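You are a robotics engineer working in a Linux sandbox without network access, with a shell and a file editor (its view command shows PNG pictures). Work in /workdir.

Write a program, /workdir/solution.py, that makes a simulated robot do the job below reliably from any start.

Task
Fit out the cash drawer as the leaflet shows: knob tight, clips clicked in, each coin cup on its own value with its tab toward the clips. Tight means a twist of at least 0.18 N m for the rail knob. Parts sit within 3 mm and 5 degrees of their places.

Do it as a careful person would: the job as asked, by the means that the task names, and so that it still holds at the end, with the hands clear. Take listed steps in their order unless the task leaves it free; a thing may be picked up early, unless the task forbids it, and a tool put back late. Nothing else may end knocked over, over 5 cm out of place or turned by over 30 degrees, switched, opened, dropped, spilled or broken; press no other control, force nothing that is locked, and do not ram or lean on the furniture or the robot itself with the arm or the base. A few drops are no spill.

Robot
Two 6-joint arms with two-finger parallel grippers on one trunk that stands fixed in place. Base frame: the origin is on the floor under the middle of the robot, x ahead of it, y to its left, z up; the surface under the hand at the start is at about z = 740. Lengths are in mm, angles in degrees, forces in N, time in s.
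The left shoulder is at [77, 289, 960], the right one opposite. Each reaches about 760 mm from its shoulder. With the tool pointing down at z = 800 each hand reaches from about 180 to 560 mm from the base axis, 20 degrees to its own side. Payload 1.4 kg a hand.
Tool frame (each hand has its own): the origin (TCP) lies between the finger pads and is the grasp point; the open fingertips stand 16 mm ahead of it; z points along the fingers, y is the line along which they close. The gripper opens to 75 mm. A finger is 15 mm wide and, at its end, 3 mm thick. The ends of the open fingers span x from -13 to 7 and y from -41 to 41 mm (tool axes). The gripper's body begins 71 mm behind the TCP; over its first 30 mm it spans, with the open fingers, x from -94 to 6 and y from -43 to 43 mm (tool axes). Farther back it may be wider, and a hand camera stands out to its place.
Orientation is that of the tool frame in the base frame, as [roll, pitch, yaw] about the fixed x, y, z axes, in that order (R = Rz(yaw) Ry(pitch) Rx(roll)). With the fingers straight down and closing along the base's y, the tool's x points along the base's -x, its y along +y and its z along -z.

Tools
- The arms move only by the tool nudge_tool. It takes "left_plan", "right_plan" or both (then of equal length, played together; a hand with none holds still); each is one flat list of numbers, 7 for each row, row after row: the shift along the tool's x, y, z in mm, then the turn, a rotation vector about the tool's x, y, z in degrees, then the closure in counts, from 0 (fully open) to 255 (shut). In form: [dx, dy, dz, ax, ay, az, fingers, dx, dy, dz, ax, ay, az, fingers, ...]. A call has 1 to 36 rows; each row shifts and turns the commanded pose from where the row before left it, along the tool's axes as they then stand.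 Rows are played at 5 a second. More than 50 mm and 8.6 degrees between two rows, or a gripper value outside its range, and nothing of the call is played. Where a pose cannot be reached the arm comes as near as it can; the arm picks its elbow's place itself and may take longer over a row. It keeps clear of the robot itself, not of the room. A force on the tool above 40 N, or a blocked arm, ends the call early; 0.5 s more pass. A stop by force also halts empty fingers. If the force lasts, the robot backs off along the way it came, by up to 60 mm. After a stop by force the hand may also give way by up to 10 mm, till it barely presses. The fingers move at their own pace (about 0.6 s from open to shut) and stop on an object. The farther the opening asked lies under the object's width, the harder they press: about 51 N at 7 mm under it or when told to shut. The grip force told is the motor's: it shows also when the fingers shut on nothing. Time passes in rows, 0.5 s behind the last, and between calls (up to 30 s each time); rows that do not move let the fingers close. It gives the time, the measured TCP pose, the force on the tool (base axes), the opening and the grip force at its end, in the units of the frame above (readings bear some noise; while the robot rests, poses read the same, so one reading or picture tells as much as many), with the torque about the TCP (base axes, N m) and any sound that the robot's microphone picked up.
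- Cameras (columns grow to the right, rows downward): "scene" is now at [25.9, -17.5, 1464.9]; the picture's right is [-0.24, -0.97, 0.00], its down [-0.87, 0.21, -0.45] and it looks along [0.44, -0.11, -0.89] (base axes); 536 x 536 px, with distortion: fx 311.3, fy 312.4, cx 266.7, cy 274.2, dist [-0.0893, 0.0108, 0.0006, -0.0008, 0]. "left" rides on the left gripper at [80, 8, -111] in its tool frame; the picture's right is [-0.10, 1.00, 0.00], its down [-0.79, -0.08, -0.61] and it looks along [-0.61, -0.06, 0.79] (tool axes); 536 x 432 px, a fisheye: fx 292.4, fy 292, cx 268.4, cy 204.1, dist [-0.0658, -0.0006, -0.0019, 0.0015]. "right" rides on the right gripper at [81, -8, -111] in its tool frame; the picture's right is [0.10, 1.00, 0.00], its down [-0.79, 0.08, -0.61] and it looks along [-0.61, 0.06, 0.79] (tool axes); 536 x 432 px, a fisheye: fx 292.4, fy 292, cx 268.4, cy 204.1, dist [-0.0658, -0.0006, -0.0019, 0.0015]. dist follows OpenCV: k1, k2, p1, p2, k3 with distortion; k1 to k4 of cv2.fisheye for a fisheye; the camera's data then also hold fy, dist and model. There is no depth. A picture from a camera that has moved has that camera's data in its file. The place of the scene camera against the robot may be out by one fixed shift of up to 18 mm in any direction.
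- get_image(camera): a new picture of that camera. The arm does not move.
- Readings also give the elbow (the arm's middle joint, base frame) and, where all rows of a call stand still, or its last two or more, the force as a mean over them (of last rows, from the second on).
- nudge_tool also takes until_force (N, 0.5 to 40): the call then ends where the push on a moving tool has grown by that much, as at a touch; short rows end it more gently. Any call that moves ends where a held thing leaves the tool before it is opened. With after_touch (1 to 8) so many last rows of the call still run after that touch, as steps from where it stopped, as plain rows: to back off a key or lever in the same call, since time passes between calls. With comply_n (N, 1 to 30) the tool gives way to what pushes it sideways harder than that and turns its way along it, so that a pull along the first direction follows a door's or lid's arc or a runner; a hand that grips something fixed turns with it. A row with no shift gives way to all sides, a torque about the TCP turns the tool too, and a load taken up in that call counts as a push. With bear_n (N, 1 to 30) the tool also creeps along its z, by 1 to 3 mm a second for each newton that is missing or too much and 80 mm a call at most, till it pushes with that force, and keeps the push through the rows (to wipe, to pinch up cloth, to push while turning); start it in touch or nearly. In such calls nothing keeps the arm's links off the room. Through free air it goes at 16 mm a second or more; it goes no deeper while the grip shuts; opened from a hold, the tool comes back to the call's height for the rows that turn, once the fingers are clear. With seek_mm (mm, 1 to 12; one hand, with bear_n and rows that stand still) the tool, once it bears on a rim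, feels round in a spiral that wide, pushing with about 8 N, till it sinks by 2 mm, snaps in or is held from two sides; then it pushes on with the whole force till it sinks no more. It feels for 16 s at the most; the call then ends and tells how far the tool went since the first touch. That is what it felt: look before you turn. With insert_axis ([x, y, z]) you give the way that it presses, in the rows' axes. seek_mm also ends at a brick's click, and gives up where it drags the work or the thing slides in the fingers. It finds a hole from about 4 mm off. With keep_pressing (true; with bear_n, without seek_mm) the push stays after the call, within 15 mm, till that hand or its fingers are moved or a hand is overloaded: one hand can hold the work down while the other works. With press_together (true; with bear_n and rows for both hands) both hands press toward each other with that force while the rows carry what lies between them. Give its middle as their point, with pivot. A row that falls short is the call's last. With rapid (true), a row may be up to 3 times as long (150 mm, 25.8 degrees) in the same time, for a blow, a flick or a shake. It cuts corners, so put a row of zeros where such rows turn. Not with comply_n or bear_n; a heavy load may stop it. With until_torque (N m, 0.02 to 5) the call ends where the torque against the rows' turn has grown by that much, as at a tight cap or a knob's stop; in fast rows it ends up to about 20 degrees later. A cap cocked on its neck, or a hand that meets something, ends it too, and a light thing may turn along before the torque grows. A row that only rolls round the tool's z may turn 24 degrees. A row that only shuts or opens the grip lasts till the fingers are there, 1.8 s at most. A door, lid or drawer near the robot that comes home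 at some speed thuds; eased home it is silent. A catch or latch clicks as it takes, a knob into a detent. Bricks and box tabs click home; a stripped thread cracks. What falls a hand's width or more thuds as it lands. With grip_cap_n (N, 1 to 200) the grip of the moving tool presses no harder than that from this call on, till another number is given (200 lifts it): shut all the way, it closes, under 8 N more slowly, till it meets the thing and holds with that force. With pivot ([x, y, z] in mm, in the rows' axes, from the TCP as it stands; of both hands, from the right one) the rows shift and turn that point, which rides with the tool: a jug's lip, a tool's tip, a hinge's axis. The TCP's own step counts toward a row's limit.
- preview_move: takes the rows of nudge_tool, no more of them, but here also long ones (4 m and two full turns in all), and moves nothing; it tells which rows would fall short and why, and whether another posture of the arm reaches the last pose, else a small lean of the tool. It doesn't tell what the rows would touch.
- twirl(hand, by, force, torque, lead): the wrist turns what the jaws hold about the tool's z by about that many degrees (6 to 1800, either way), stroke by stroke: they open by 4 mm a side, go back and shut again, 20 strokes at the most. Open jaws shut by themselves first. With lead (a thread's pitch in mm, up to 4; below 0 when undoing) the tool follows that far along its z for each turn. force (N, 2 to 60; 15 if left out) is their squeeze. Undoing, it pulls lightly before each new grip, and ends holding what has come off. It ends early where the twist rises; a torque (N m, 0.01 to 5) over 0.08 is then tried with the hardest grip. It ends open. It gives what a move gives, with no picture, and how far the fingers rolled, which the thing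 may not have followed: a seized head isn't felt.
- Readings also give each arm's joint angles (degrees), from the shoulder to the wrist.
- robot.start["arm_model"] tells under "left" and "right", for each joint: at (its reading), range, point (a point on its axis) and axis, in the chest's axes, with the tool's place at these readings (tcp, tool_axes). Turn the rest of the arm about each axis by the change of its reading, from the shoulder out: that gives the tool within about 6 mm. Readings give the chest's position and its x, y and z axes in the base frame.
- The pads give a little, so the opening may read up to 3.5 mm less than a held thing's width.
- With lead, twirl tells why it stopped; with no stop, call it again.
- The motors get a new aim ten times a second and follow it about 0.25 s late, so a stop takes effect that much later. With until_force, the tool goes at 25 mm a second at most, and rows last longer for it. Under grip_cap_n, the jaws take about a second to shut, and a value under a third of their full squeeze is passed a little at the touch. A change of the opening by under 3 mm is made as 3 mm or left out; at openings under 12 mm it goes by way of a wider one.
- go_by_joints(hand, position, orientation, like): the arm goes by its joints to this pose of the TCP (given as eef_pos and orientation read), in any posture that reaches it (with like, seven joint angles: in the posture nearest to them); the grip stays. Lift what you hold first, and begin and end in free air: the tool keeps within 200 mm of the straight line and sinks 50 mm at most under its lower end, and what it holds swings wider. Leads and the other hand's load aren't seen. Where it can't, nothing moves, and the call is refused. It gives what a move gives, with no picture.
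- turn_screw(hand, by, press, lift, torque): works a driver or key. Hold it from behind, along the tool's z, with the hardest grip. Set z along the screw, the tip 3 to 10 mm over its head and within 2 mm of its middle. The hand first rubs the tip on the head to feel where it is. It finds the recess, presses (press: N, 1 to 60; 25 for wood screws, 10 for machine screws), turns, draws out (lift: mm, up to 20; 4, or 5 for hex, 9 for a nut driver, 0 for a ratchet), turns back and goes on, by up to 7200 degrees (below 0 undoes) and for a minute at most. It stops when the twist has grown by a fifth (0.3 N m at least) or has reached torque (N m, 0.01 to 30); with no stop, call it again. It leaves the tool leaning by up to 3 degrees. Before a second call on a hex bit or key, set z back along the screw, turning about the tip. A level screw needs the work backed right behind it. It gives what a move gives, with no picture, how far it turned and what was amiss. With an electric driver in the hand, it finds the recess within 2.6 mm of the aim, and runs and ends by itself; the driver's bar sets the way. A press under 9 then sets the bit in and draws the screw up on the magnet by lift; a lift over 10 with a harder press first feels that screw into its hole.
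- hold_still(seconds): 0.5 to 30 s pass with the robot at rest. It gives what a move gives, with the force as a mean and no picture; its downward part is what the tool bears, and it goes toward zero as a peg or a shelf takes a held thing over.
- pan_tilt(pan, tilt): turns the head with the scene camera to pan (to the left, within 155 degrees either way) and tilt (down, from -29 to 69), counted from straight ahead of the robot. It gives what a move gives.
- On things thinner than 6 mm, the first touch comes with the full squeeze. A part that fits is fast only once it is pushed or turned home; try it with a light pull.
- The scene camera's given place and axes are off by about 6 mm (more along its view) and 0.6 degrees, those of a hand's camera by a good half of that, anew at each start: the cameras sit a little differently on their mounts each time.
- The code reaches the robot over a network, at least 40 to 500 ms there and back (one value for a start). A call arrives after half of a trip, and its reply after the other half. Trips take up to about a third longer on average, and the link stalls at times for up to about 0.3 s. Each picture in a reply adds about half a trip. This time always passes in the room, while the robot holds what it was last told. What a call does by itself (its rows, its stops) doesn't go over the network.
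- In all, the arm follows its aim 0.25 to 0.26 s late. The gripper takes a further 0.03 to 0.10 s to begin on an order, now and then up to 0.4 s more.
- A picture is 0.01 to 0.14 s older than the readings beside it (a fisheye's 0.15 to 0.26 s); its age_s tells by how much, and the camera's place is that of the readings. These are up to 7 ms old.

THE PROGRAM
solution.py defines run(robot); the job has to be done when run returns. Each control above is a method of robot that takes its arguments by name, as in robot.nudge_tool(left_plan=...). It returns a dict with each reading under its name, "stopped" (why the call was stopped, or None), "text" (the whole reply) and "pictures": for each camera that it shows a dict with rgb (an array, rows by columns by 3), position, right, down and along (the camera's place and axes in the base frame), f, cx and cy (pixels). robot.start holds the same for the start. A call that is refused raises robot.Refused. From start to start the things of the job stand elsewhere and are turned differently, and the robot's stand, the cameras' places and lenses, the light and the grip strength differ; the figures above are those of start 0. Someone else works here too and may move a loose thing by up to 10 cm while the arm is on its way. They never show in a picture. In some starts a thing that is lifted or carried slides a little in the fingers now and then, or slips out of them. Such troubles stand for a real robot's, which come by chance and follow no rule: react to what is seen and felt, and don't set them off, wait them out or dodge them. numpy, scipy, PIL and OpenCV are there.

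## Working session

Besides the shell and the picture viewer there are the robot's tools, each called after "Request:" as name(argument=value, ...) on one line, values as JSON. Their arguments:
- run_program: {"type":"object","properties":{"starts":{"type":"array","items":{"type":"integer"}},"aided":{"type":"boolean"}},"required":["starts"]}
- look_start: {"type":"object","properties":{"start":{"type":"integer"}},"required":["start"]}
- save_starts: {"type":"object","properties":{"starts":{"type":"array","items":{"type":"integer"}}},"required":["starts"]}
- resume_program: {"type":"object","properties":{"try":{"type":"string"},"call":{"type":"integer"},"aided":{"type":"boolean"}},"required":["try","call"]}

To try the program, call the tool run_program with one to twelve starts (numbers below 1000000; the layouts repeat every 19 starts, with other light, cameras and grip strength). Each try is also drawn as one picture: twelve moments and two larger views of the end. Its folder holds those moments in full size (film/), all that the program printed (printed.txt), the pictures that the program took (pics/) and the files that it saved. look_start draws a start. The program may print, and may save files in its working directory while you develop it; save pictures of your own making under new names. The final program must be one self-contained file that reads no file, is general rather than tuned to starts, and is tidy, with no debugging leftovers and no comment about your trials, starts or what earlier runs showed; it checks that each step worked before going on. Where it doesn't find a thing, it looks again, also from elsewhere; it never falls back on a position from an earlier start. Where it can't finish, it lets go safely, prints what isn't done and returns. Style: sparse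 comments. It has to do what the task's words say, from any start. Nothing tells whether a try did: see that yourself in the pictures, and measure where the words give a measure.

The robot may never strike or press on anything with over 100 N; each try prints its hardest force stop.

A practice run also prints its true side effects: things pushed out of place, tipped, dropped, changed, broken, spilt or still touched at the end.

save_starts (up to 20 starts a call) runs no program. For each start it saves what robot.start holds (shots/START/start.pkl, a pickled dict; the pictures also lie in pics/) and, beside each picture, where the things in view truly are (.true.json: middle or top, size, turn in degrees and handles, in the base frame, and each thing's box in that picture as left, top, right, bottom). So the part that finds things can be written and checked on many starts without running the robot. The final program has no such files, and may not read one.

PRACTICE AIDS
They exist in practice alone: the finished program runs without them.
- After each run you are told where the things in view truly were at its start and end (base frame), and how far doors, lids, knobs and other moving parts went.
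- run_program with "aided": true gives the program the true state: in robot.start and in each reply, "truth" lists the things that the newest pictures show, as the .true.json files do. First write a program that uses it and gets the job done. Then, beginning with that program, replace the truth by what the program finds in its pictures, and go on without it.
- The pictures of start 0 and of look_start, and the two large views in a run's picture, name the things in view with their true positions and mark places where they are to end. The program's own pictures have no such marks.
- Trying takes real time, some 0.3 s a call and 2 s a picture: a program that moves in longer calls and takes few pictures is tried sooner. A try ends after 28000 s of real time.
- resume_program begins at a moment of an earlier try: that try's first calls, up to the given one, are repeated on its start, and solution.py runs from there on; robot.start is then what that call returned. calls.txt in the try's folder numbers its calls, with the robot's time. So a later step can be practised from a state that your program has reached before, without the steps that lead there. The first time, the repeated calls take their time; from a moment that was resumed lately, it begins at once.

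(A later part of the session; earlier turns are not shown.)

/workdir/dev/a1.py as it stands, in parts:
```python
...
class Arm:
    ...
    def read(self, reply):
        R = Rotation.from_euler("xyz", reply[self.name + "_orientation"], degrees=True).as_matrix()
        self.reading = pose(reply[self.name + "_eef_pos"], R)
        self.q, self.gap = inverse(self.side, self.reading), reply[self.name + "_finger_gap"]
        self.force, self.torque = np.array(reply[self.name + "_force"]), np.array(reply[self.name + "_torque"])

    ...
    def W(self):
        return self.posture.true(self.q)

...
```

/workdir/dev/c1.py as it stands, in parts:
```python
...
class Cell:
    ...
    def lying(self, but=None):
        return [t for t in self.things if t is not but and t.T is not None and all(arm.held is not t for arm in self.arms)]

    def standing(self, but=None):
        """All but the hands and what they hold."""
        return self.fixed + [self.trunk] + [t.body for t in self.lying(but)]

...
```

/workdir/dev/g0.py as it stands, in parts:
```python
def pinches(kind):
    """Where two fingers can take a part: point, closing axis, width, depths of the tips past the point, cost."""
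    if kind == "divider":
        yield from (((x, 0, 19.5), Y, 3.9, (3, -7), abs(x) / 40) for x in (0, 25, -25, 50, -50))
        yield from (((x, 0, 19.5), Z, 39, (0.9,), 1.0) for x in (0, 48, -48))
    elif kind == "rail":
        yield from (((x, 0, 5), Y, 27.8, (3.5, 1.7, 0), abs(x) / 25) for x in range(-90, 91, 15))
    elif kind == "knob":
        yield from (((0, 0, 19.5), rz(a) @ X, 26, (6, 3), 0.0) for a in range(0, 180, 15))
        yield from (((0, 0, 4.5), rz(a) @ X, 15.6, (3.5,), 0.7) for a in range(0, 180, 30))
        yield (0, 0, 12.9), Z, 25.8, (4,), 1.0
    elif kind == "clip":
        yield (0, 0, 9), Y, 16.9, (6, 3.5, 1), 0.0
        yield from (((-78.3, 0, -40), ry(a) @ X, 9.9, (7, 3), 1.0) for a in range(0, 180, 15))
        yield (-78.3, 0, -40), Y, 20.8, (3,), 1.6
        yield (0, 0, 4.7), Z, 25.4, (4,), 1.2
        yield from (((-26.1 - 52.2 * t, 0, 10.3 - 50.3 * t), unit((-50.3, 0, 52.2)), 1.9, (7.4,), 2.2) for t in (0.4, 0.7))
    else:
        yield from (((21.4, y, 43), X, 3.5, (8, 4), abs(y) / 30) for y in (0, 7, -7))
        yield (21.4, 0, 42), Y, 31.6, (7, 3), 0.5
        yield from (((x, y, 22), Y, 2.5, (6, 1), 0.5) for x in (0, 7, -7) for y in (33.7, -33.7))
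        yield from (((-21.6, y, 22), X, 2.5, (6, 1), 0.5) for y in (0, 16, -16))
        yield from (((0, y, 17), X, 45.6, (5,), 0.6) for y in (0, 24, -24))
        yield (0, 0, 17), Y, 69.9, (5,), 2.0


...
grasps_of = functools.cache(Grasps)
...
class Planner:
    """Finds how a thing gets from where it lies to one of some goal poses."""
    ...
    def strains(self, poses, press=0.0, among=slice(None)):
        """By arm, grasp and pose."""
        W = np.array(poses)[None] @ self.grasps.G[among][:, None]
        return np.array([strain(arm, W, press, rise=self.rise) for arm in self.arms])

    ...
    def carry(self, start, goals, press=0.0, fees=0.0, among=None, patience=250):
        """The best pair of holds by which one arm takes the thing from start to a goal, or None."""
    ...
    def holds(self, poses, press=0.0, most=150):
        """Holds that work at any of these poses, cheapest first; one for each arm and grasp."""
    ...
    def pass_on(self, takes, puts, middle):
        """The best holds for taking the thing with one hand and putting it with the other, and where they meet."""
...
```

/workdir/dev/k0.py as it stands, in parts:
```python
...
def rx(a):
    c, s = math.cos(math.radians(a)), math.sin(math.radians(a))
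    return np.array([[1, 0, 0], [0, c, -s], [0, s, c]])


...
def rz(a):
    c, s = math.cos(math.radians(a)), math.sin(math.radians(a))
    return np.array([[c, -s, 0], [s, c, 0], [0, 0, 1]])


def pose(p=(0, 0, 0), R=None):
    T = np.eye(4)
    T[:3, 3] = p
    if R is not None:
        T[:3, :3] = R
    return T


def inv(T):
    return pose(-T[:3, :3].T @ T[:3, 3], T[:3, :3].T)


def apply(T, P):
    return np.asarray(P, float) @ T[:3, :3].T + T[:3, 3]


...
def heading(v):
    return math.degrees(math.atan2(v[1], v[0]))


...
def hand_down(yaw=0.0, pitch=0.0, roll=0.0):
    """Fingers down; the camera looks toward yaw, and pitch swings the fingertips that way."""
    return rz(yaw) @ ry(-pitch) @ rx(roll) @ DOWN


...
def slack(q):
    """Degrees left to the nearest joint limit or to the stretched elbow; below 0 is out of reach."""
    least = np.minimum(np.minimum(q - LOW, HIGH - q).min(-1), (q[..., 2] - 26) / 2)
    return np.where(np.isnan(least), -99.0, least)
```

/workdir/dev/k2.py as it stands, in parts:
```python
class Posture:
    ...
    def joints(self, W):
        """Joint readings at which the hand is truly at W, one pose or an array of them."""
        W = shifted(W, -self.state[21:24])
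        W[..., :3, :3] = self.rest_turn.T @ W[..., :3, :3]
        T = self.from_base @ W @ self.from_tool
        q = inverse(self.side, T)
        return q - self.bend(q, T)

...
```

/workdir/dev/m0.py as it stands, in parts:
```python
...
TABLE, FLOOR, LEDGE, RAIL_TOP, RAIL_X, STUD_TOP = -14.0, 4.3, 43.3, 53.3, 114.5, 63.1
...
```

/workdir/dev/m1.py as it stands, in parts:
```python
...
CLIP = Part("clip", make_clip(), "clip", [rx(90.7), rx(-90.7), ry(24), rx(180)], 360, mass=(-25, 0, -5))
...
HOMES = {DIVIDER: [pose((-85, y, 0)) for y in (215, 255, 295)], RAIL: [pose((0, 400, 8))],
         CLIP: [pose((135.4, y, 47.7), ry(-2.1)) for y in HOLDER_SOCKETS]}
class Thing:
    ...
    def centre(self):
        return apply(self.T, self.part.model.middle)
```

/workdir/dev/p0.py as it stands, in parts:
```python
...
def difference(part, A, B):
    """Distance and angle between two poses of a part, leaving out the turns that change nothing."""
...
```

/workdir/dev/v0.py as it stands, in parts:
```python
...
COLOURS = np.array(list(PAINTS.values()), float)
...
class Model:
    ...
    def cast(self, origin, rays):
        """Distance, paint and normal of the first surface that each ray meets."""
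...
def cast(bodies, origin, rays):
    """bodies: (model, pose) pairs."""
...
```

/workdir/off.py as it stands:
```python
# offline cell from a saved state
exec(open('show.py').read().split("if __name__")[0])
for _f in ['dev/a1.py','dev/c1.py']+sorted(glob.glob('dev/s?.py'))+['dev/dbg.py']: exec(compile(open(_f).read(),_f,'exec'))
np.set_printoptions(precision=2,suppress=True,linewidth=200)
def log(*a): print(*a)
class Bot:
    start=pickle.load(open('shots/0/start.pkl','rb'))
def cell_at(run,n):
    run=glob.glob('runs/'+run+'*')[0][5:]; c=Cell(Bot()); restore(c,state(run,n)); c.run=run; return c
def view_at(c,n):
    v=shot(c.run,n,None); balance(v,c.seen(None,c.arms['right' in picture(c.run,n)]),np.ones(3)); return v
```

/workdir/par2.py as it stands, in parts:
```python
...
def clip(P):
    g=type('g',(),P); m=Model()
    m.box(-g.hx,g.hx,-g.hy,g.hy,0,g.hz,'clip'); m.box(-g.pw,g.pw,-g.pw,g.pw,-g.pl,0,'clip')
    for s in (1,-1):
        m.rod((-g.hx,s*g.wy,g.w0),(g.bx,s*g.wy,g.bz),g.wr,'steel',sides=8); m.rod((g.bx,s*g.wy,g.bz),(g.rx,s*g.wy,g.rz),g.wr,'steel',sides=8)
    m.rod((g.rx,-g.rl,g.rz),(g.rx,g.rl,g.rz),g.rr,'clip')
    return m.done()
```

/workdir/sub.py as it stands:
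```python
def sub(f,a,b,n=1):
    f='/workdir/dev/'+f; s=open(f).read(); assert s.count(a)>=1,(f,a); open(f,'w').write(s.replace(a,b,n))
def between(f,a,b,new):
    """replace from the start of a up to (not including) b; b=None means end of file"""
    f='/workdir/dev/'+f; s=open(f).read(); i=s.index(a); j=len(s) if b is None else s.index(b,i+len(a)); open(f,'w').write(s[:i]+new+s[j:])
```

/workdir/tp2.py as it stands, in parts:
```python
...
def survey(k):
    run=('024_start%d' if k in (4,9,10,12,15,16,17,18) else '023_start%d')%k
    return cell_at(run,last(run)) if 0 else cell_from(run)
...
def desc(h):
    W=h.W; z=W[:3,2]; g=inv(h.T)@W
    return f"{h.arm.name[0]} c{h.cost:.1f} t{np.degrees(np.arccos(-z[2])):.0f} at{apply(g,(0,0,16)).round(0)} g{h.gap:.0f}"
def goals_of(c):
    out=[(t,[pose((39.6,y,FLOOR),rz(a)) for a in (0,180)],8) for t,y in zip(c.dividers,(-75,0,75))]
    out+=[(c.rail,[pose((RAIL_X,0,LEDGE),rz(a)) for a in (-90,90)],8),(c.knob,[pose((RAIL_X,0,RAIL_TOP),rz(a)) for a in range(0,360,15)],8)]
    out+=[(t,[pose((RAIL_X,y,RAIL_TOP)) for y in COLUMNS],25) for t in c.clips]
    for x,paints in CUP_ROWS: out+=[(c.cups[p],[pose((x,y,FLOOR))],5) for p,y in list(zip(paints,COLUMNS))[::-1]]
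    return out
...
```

```bash
cd /workdir; python - <<'EOF'
from sub import *
sub('g0.py','''        yield from (((x, 0, 5), Y, 27.8, (3.5, 1.7, 0), abs(x) / 25) for x in range(-90, 91, 15))
''','''        yield from (((x, 0, 5), Y, 27.8, (3.5, 1.7, 0), abs(x) / 25) for x in range(-90, 91, 15))
        yield from (((x, 0, 5), rx(a) @ Y, 28.6, (2.5, 1), 3 + abs(a) / 5 + abs(x) / 25) for x in (0, 15, -15) for a in (5, -5, 9, -9))
''')
EOF
cat > t1.py <<'EOF'
__name__='x'
exec(open('tp2.py').read())
for k in (2,5,7):
    c=survey(k)
    for t,goals,press in goals_of(c)[:3]: t.T=goals[0]; t.done=True
    t,goals,press=goals_of(c)[3]
    r=Planner(c.arms,t,c.standing(t)).carry(t.T,goals,press); print(k,r and (desc(r[0]),desc(r[1]),r[1].W[:3,1],slack(r[1].arm.posture.joints(r[1].W))))
for k in map(int,sys.argv[1:]):
    c=survey(k)
    for t,goals,press in goals_of(c)[:5]:
        if t is not c.knob or k!=12: t.T=goals[0]; t.done=True
    middle=apply(c.trunk[1],(380,0,960))
    for t in c.clips:
        if any(difference(CLIP,t.T,h)[0]<3 for h in HOMES[CLIP]) and (k not in (7,13) or t is not c.clips[0]): continue
        t0=time.time(); P=Planner(c.arms,t,c.standing(t)); takes=P.holds([t.T]); t1=time.time()
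        puts=P.holds([pose((RAIL_X,-112.5,RAIL_TOP))],25); t2=time.time()
        r=P.pass_on(takes,puts,middle)
        print(k,t.centre.round(0),t.T[2,:3].round(1),len(takes),takes and desc(takes[0]),len(puts),'%.1f %.1f %.1f'%(t1-t0,t2-t1,time.time()-t2))
        if r: print('      ',desc(r[0]),desc(r[1]),[(h.arm.name,(r[2]@P.grasps.G[h.index])[:3,2].round(1),h.arm.posture.joints(r[2]@P.grasps.G[h.index]).round(0)) for h in r[:2]])
EOF
(python t1.py 0 2 3 4 5 6 7 8 > /tmp/a.txt &  python t1.py 9 10 11 13 14 15 17 | tail -n +4 > /tmp/b.txt; wait); sleep 3; cat /tmp/a.txt /tmp/b.txt
```

```text
2 None
5 None
7 None
0 [104. 450.  -4.] [-0.4 -0.5  0.8] 6 l c3.7 t56 at[-48.   7. -11.] g13 32 0.3 0.7 0.2
       l c3.7 t56 at[-48.   7. -11.] g13 r c0.3 t0 at[0. 0. 3.] g33 [('left', array([-0.2, -0.6, -0.8]), array([-27.,  32.,  83.,  58., -41.,  54.])), ('right', array([ 0.2,  0.6, -0.8]), array([ 50.,  -7., 123.,  25.,  14.,  92.]))]
2 [158. 176.   5.] [-0.3 -1.   0.1] 0 [] 19 0.1 0.3 0.0
3 [174. 184.   4.] [ 0.1 -1.   0.1] 2 l c3.0 t29 at[-50.   6. -13.] g18 27 0.1 0.3 0.0
4 [125. 198.   9.] [-0. -1. -0.] 0 [] 24 0.1 0.3 0.0
4 [182.  41.   1.] [ 0.1 -1.   0.1] 0 [] 24 0.0 0.3 0.0
5 [182.  99.  -0.] [-0.2 -0.9  0.3] 0 [] 18 0.0 0.2 0.0
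6 [136. 192.   8.] [ 0. -1.  0.] 41 l c1.1 t7 at[-79.   7. -41.] g26 43 1.3 0.4 0.0
       l c1.1 t7 at[-79.   7. -41.] g26 r c0.3 t0 at[0. 0. 3.] g33 [('left', array([-0.2, -0.6, -0.7]), array([-26.,  36.,  81.,  57., -42.,  65.])), ('right', array([ 0.2,  0.6, -0.7]), array([ 51., -15., 129.,  25.,  11., 100.]))]
7 [100. 212.  33.] [0. 0. 1.] 16 l c0.8 t32 at[3. 0. 4.] g33 19 0.2 0.2 0.0
8 [ 33. 205.   9.] [-0. -1. -0.] 84 l c1.2 t1 at[-78.   7. -40.] g26 27 1.2 0.3 0.4
       l c1.2 t1 at[-78.   7. -40.] g26 r c0.4 t8 at[0. 0. 6.] g33 [('left', array([-0.1, -0.4, -0.9]), array([ -37.,   23.,   82.,   64.,  -25., -108.])), ('right', array([ 0.3,  0.9, -0.4]), array([ 54., -17., 153., -24.,  14., 100.]))]
8 [177.  -5.   3.] [ 0.1 -1.   0. ] 0 [] 27 0.1 0.5 0.0
9 [170.  31.   3.] [-0.2 -1.  -0. ] 0 [] 27 0.3 0.8 0.0
10 [ 54. 235.  10.] [-0. -1. -0.] 73 l c1.5 t1 at[-0.  4.  5.] g41 35 1.8 0.4 0.1
       l c1.7 t23 at[-79.   3. -40.] g26 r c0.9 t30 at[3. 0. 4.] g33 [('left', array([-0.3, -0.7, -0.7]), array([-33.,  33.,  79.,  49., -45.,   4.])), ('right', array([ 0.3,  0.7, -0.7]), array([ 53., -10., 130.,  15.,  13.,  83.]))]
10 [139. 179.   5.] [-0.4 -0.9  0.3] 0 [] 35 0.2 0.5 0.0
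10 [-60. 186.  10.] [-0. -1. -0.] 92 l c1.1 t1 at[-78.   7. -40.] g26 35 2.5 0.3 0.0
       l c1.1 t1 at[-78.   7. -40.] g26 r c0.9 t30 at[3. 0. 4.] g33 [('left', array([-0.2, -0.7, -0.7]), array([-32.,  34.,  75.,  54., -43.,  15.])), ('right', array([ 0.2,  0.7, -0.7]), array([ 53., -13., 135.,  15.,  12., 105.]))]
11 [-24. 191.  10.] [-0. -1. -0.] 74 l c1.2 t1 at[-78.   7. -40.] g26 32 1.3 0.3 0.0
       l c1.2 t1 at[-78.   7. -40.] g26 r c0.7 t22 at[2. 0. 3.] g33 [('left', array([-0.3, -0.9, -0.4]), array([-25.,  36.,  83.,  47., -64.,   6.])), ('right', array([ 0.1,  0.4, -0.9]), array([ 58.,  -0., 112.,  44.,   5., 101.]))]
13 [100. 212.  33.] [0. 0. 1.] 32 l c0.4 t10 at[1. 0. 3.] g33 30 0.4 0.4 0.0
14 [176. 211.   4.] [-0.3 -0.9  0.3] 0 [] 29 0.0 0.3 0.0
15 [ 97. 305.  10.] [-0. -1. -0.] 10 l c2.9 t8 at[-48.   7. -10.] g18 31 0.5 0.3 0.1
       l c2.9 t8 at[-48.   7. -10.] g18 r c0.7 t22 at[2. 0. 3.] g33 [('left', array([-0.2, -0.6, -0.7]), array([-29.,  30.,  83.,  57., -42.,  31.])), ('right', array([ 0.2,  0.6, -0.7]), array([ 52.,  -8., 129.,  17.,  14.,  95.]))]
17 [ 17. 244.   9.] [-0. -1. -0.] 99 l c1.3 t1 at[-78.   7. -40.] g26 45 1.9 0.5 0.5
       l c1.3 t1 at[-78.   7. -40.] g26 r c0.4 t8 at[1. 0. 3.] g33 [('left', array([-0.2, -0.7, -0.7]), array([-26.,  36.,  78.,  57., -43.,  43.])), ('right', array([ 0.2,  0.7, -0.7]), array([ 51., -12., 132.,  19.,  13., 105.]))]
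```

```bash
cd /workdir; cat > top.py <<'EOF'
def top(c,extra=(),xs=(-200,300),ys=(-150,500),s=1.0,eye=None):
    X_,Y_=np.meshgrid(np.arange(xs[1],xs[0],-1/s),np.arange(ys[1],ys[0],-1/s),indexing='ij')
    o=np.array([(xs[0]+xs[1])/2,(ys[0]+ys[1])/2,3000.]) if eye is None else np.array(eye,float)
    r=np.stack([X_,Y_,0*X_],-1).reshape(-1,3)-o; r/=np.linalg.norm(r,axis=1,keepdims=True)
    b=c.fixed+[t.body for t in c.lying()]+list(extra)
    d,p,n=cast(b,o,r); z=o[2]+d*r[:,2]
    im=COLOURS[p]*(0.6+0.3*n[:,2:]+0.15*n[:,:1]+0.1*n[:,1:2]+np.clip(z,-20,70)[:,None]/250)
    return np.clip(im,0,255).reshape(*X_.shape,3).astype(np.uint8)
EOF
cat > t1.py <<'EOF'
__name__='x'
exec(open('tp2.py').read()); exec(open('top.py').read())
ims=[]
for k in (0,2,3,4,5,8,9,10,14,15,12,6):
    c=survey(k)
    for t,goals,press in goals_of(c)[:5]:
        if t is not c.knob or k!=12: t.T=goals[0]; t.done=True
    im=top(c,xs=(-100,260),ys=(-80,520),s=0.8); cv2.putText(im,'%d %s'%(k,inv(c.trunk[1])[:2,3].round(0)),(5,280),0,0.6,(0,0,0),2); ims.append(im)
im=np.vstack([np.hstack(ims[i:i+3]) for i in range(0,12,3)])
cv2.imwrite('v/a.png',im[...,::-1])
EOF
python t1.py
```

```text
(no output)
```

View /workdir/v/a.png

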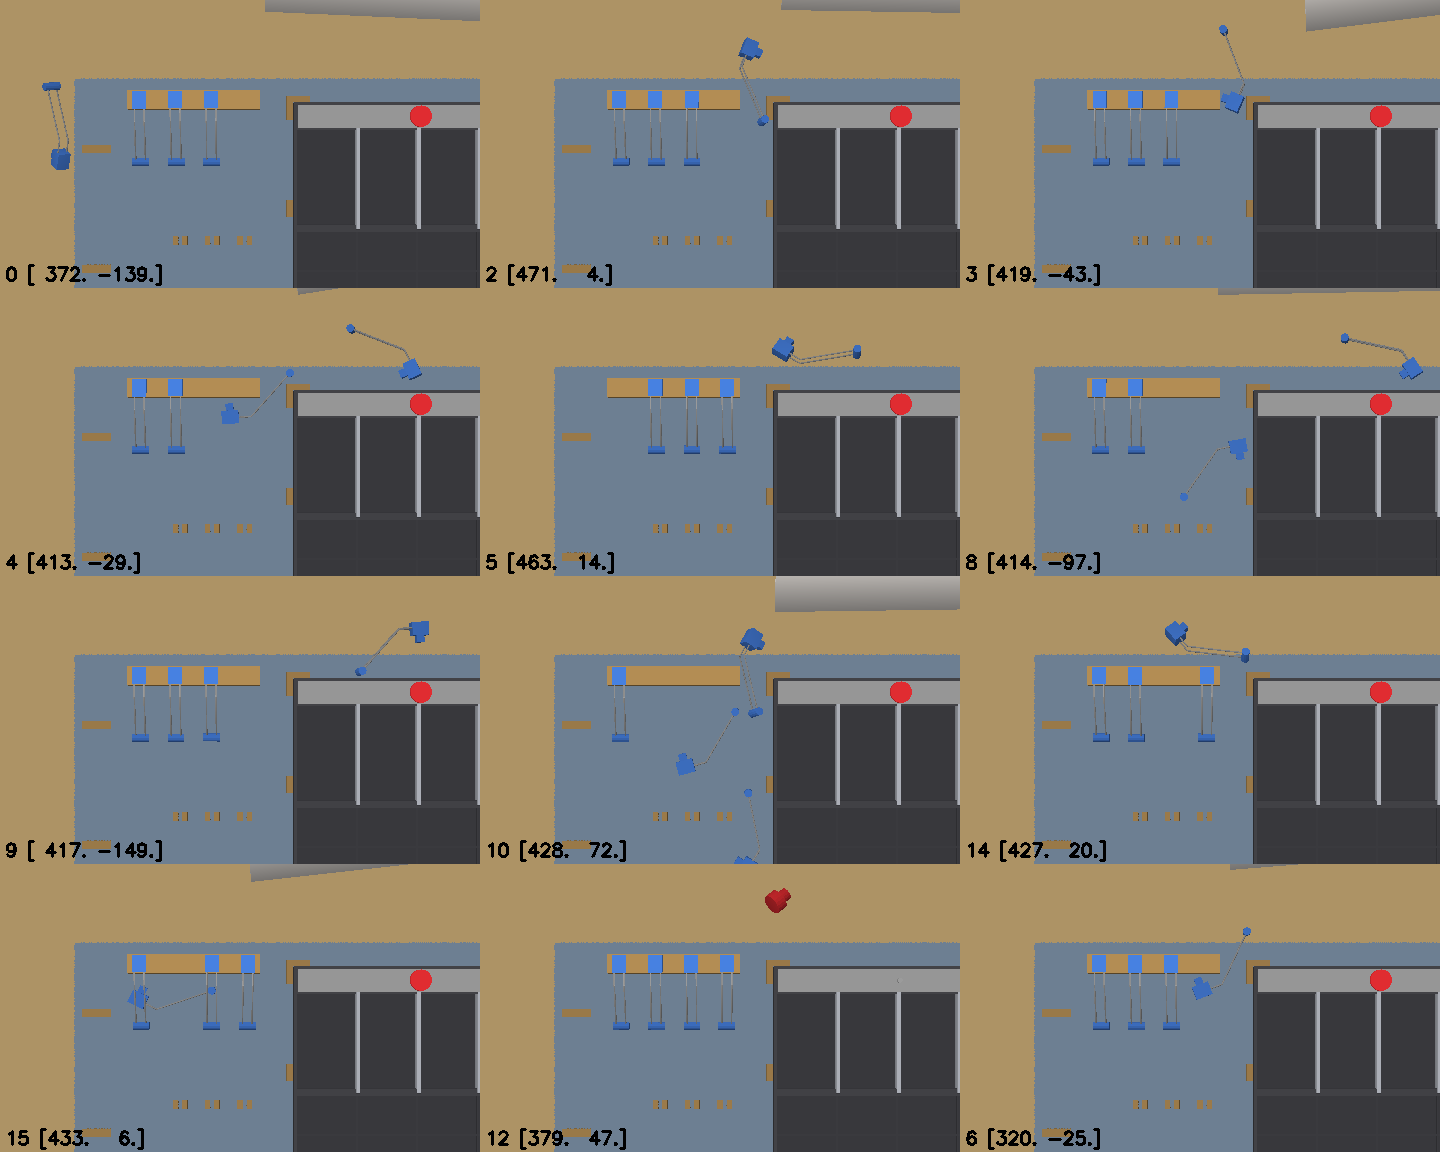

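```bash
cd /workdir; cat > t1.py <<'EOF'
__name__='x'
exec(open('tp2.py').read())
for k in (2,3,4,5,8,9,10,14,12):
    c=survey(k)
    for t,goals,press in goals_of(c)[:5]:
        if t is not c.knob or k!=12: t.T=goals[0]; t.done=True
    for t in c.clips+[c.knob]:
        if t.centre[0]<120 or t.done: continue
        s=''
        for name,p in (('head',t.part.anchor),('roller',t.part.hulls[-1].mean(0))):
            P=apply(t.T,p); s+=' %s %s:'%(name,P.round(0))
            for arm in c.arms:
                ahead=heading(P-apply(arm.posture.base,arm.posture.foot)); ok={}
                for tilt in range(0,75,5):
                    for az in range(-80,81,10):
                        for spin in range(0,360,30):
                            R=hand_down(ahead+az,tilt)@rz(spin); W=pose(P-10*R[:,2],R)
                            if slack(arm.posture.joints(W))>2.5: ok.setdefault(az,tilt)
                s+=' %s(%.0f) '%(arm.name[0],ahead)+str([ok.get(a) for a in (-60,-30,0,30,60)])
        G=grasps_of(t.part.kind); Pl=Planner(c.arms,t,c.standing(t)); st=Pl.strains([t.T])[:,:,0]
        print(k,s,'reach',np.isfinite(st).sum(1))
EOF
python t1.py
```

```text
2  head [199. 184.  -1.]: l(-10) [50, 25, 20, 30, 55] r(39) [None, None, None, None, None] roller [194. 173.  -3.]: l(-11) [50, 25, 20, 30, 50] r(39) [None, None, None, None, None] reach [107   8]
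3  head [132. 177.  10.]: l(-18) [0, 0, 0, 0, 0] r(42) [65, 35, 25, 35, 60] roller [137. 189.   8.]: l(-16) [0, 0, 0, 0, 0] r(43) [65, 40, 35, 35, 65] reach [77  3]
4  head [ 99. 233.   9.]: l(-13) [0, 0, 0, 0, 0] r(46) [None, 45, 35, 40, None] roller [112. 234.   9.]: l(-13) [0, 0, 0, 0, 0] r(45) [None, 45, 40, 45, None] reach [182  25]
4  head [159.   6.   8.]: l(-32) [55, 30, 25, 25, 55] r(26) [35, 15, 15, 15, 35] roller [154.  17.   7.]: l(-32) [45, 20, 25, 20, 45] r(28) [35, 15, 15, 15, 35] reach [46 24]
5  head [183. 142.  -1.]: l(-14) [45, 25, 20, 20, 45] r(37) [None, None, None, None, None] roller [193. 135.  -5.]: l(-14) [50, 30, 20, 25, 50] r(36) [None, None, None, None, None] reach [32  6]
8  head [160. -44.   8.]: l(-40) [70, 35, 35, 40, 70] r(19) [0, 0, 0, 0, 0] roller [153. -34.   8.]: l(-40) [60, 35, 35, 35, 65] r(20) [0, 0, 0, 0, 0] reach [33 70]
9  head [195.  -4.  -4.]: l(-40) [None, 45, 45, 45, None] r(15) [25, 15, 15, 15, 30] roller [182.  -5.  -3.]: l(-40) [None, 40, 40, 45, None] r(16) [20, 10, 15, 10, 20] reach [ 57 145]
10  head [181. 181.  -1.]: l(-6) [0, 0, 0, 0, 0] r(44) [None, None, None, None, None] roller [175. 171.  -5.]: l(-7) [0, 0, 0, 0, 0] r(44) [None, None, None, None, None] reach [372   6]
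14  head [189. 251.  -2.]: l(-4) [10, 10, 5, 5, 10] r(46) [None, None, None, None, None] roller [196. 242.  -5.]: l(-5) [15, 15, 10, 10, 15] r(45) [None, None, None, None, None] reach [75  4]
12  head [213. 151.   1.]: l(-10) [0, 0, 0, 0, 0] r(45) [None, 60, 45, 50, None] roller [221. 142.  -4.]: l(-10) [0, 0, 0, 0, 0] r(44) [None, 60, 45, 50, None] reach [219  12]
```

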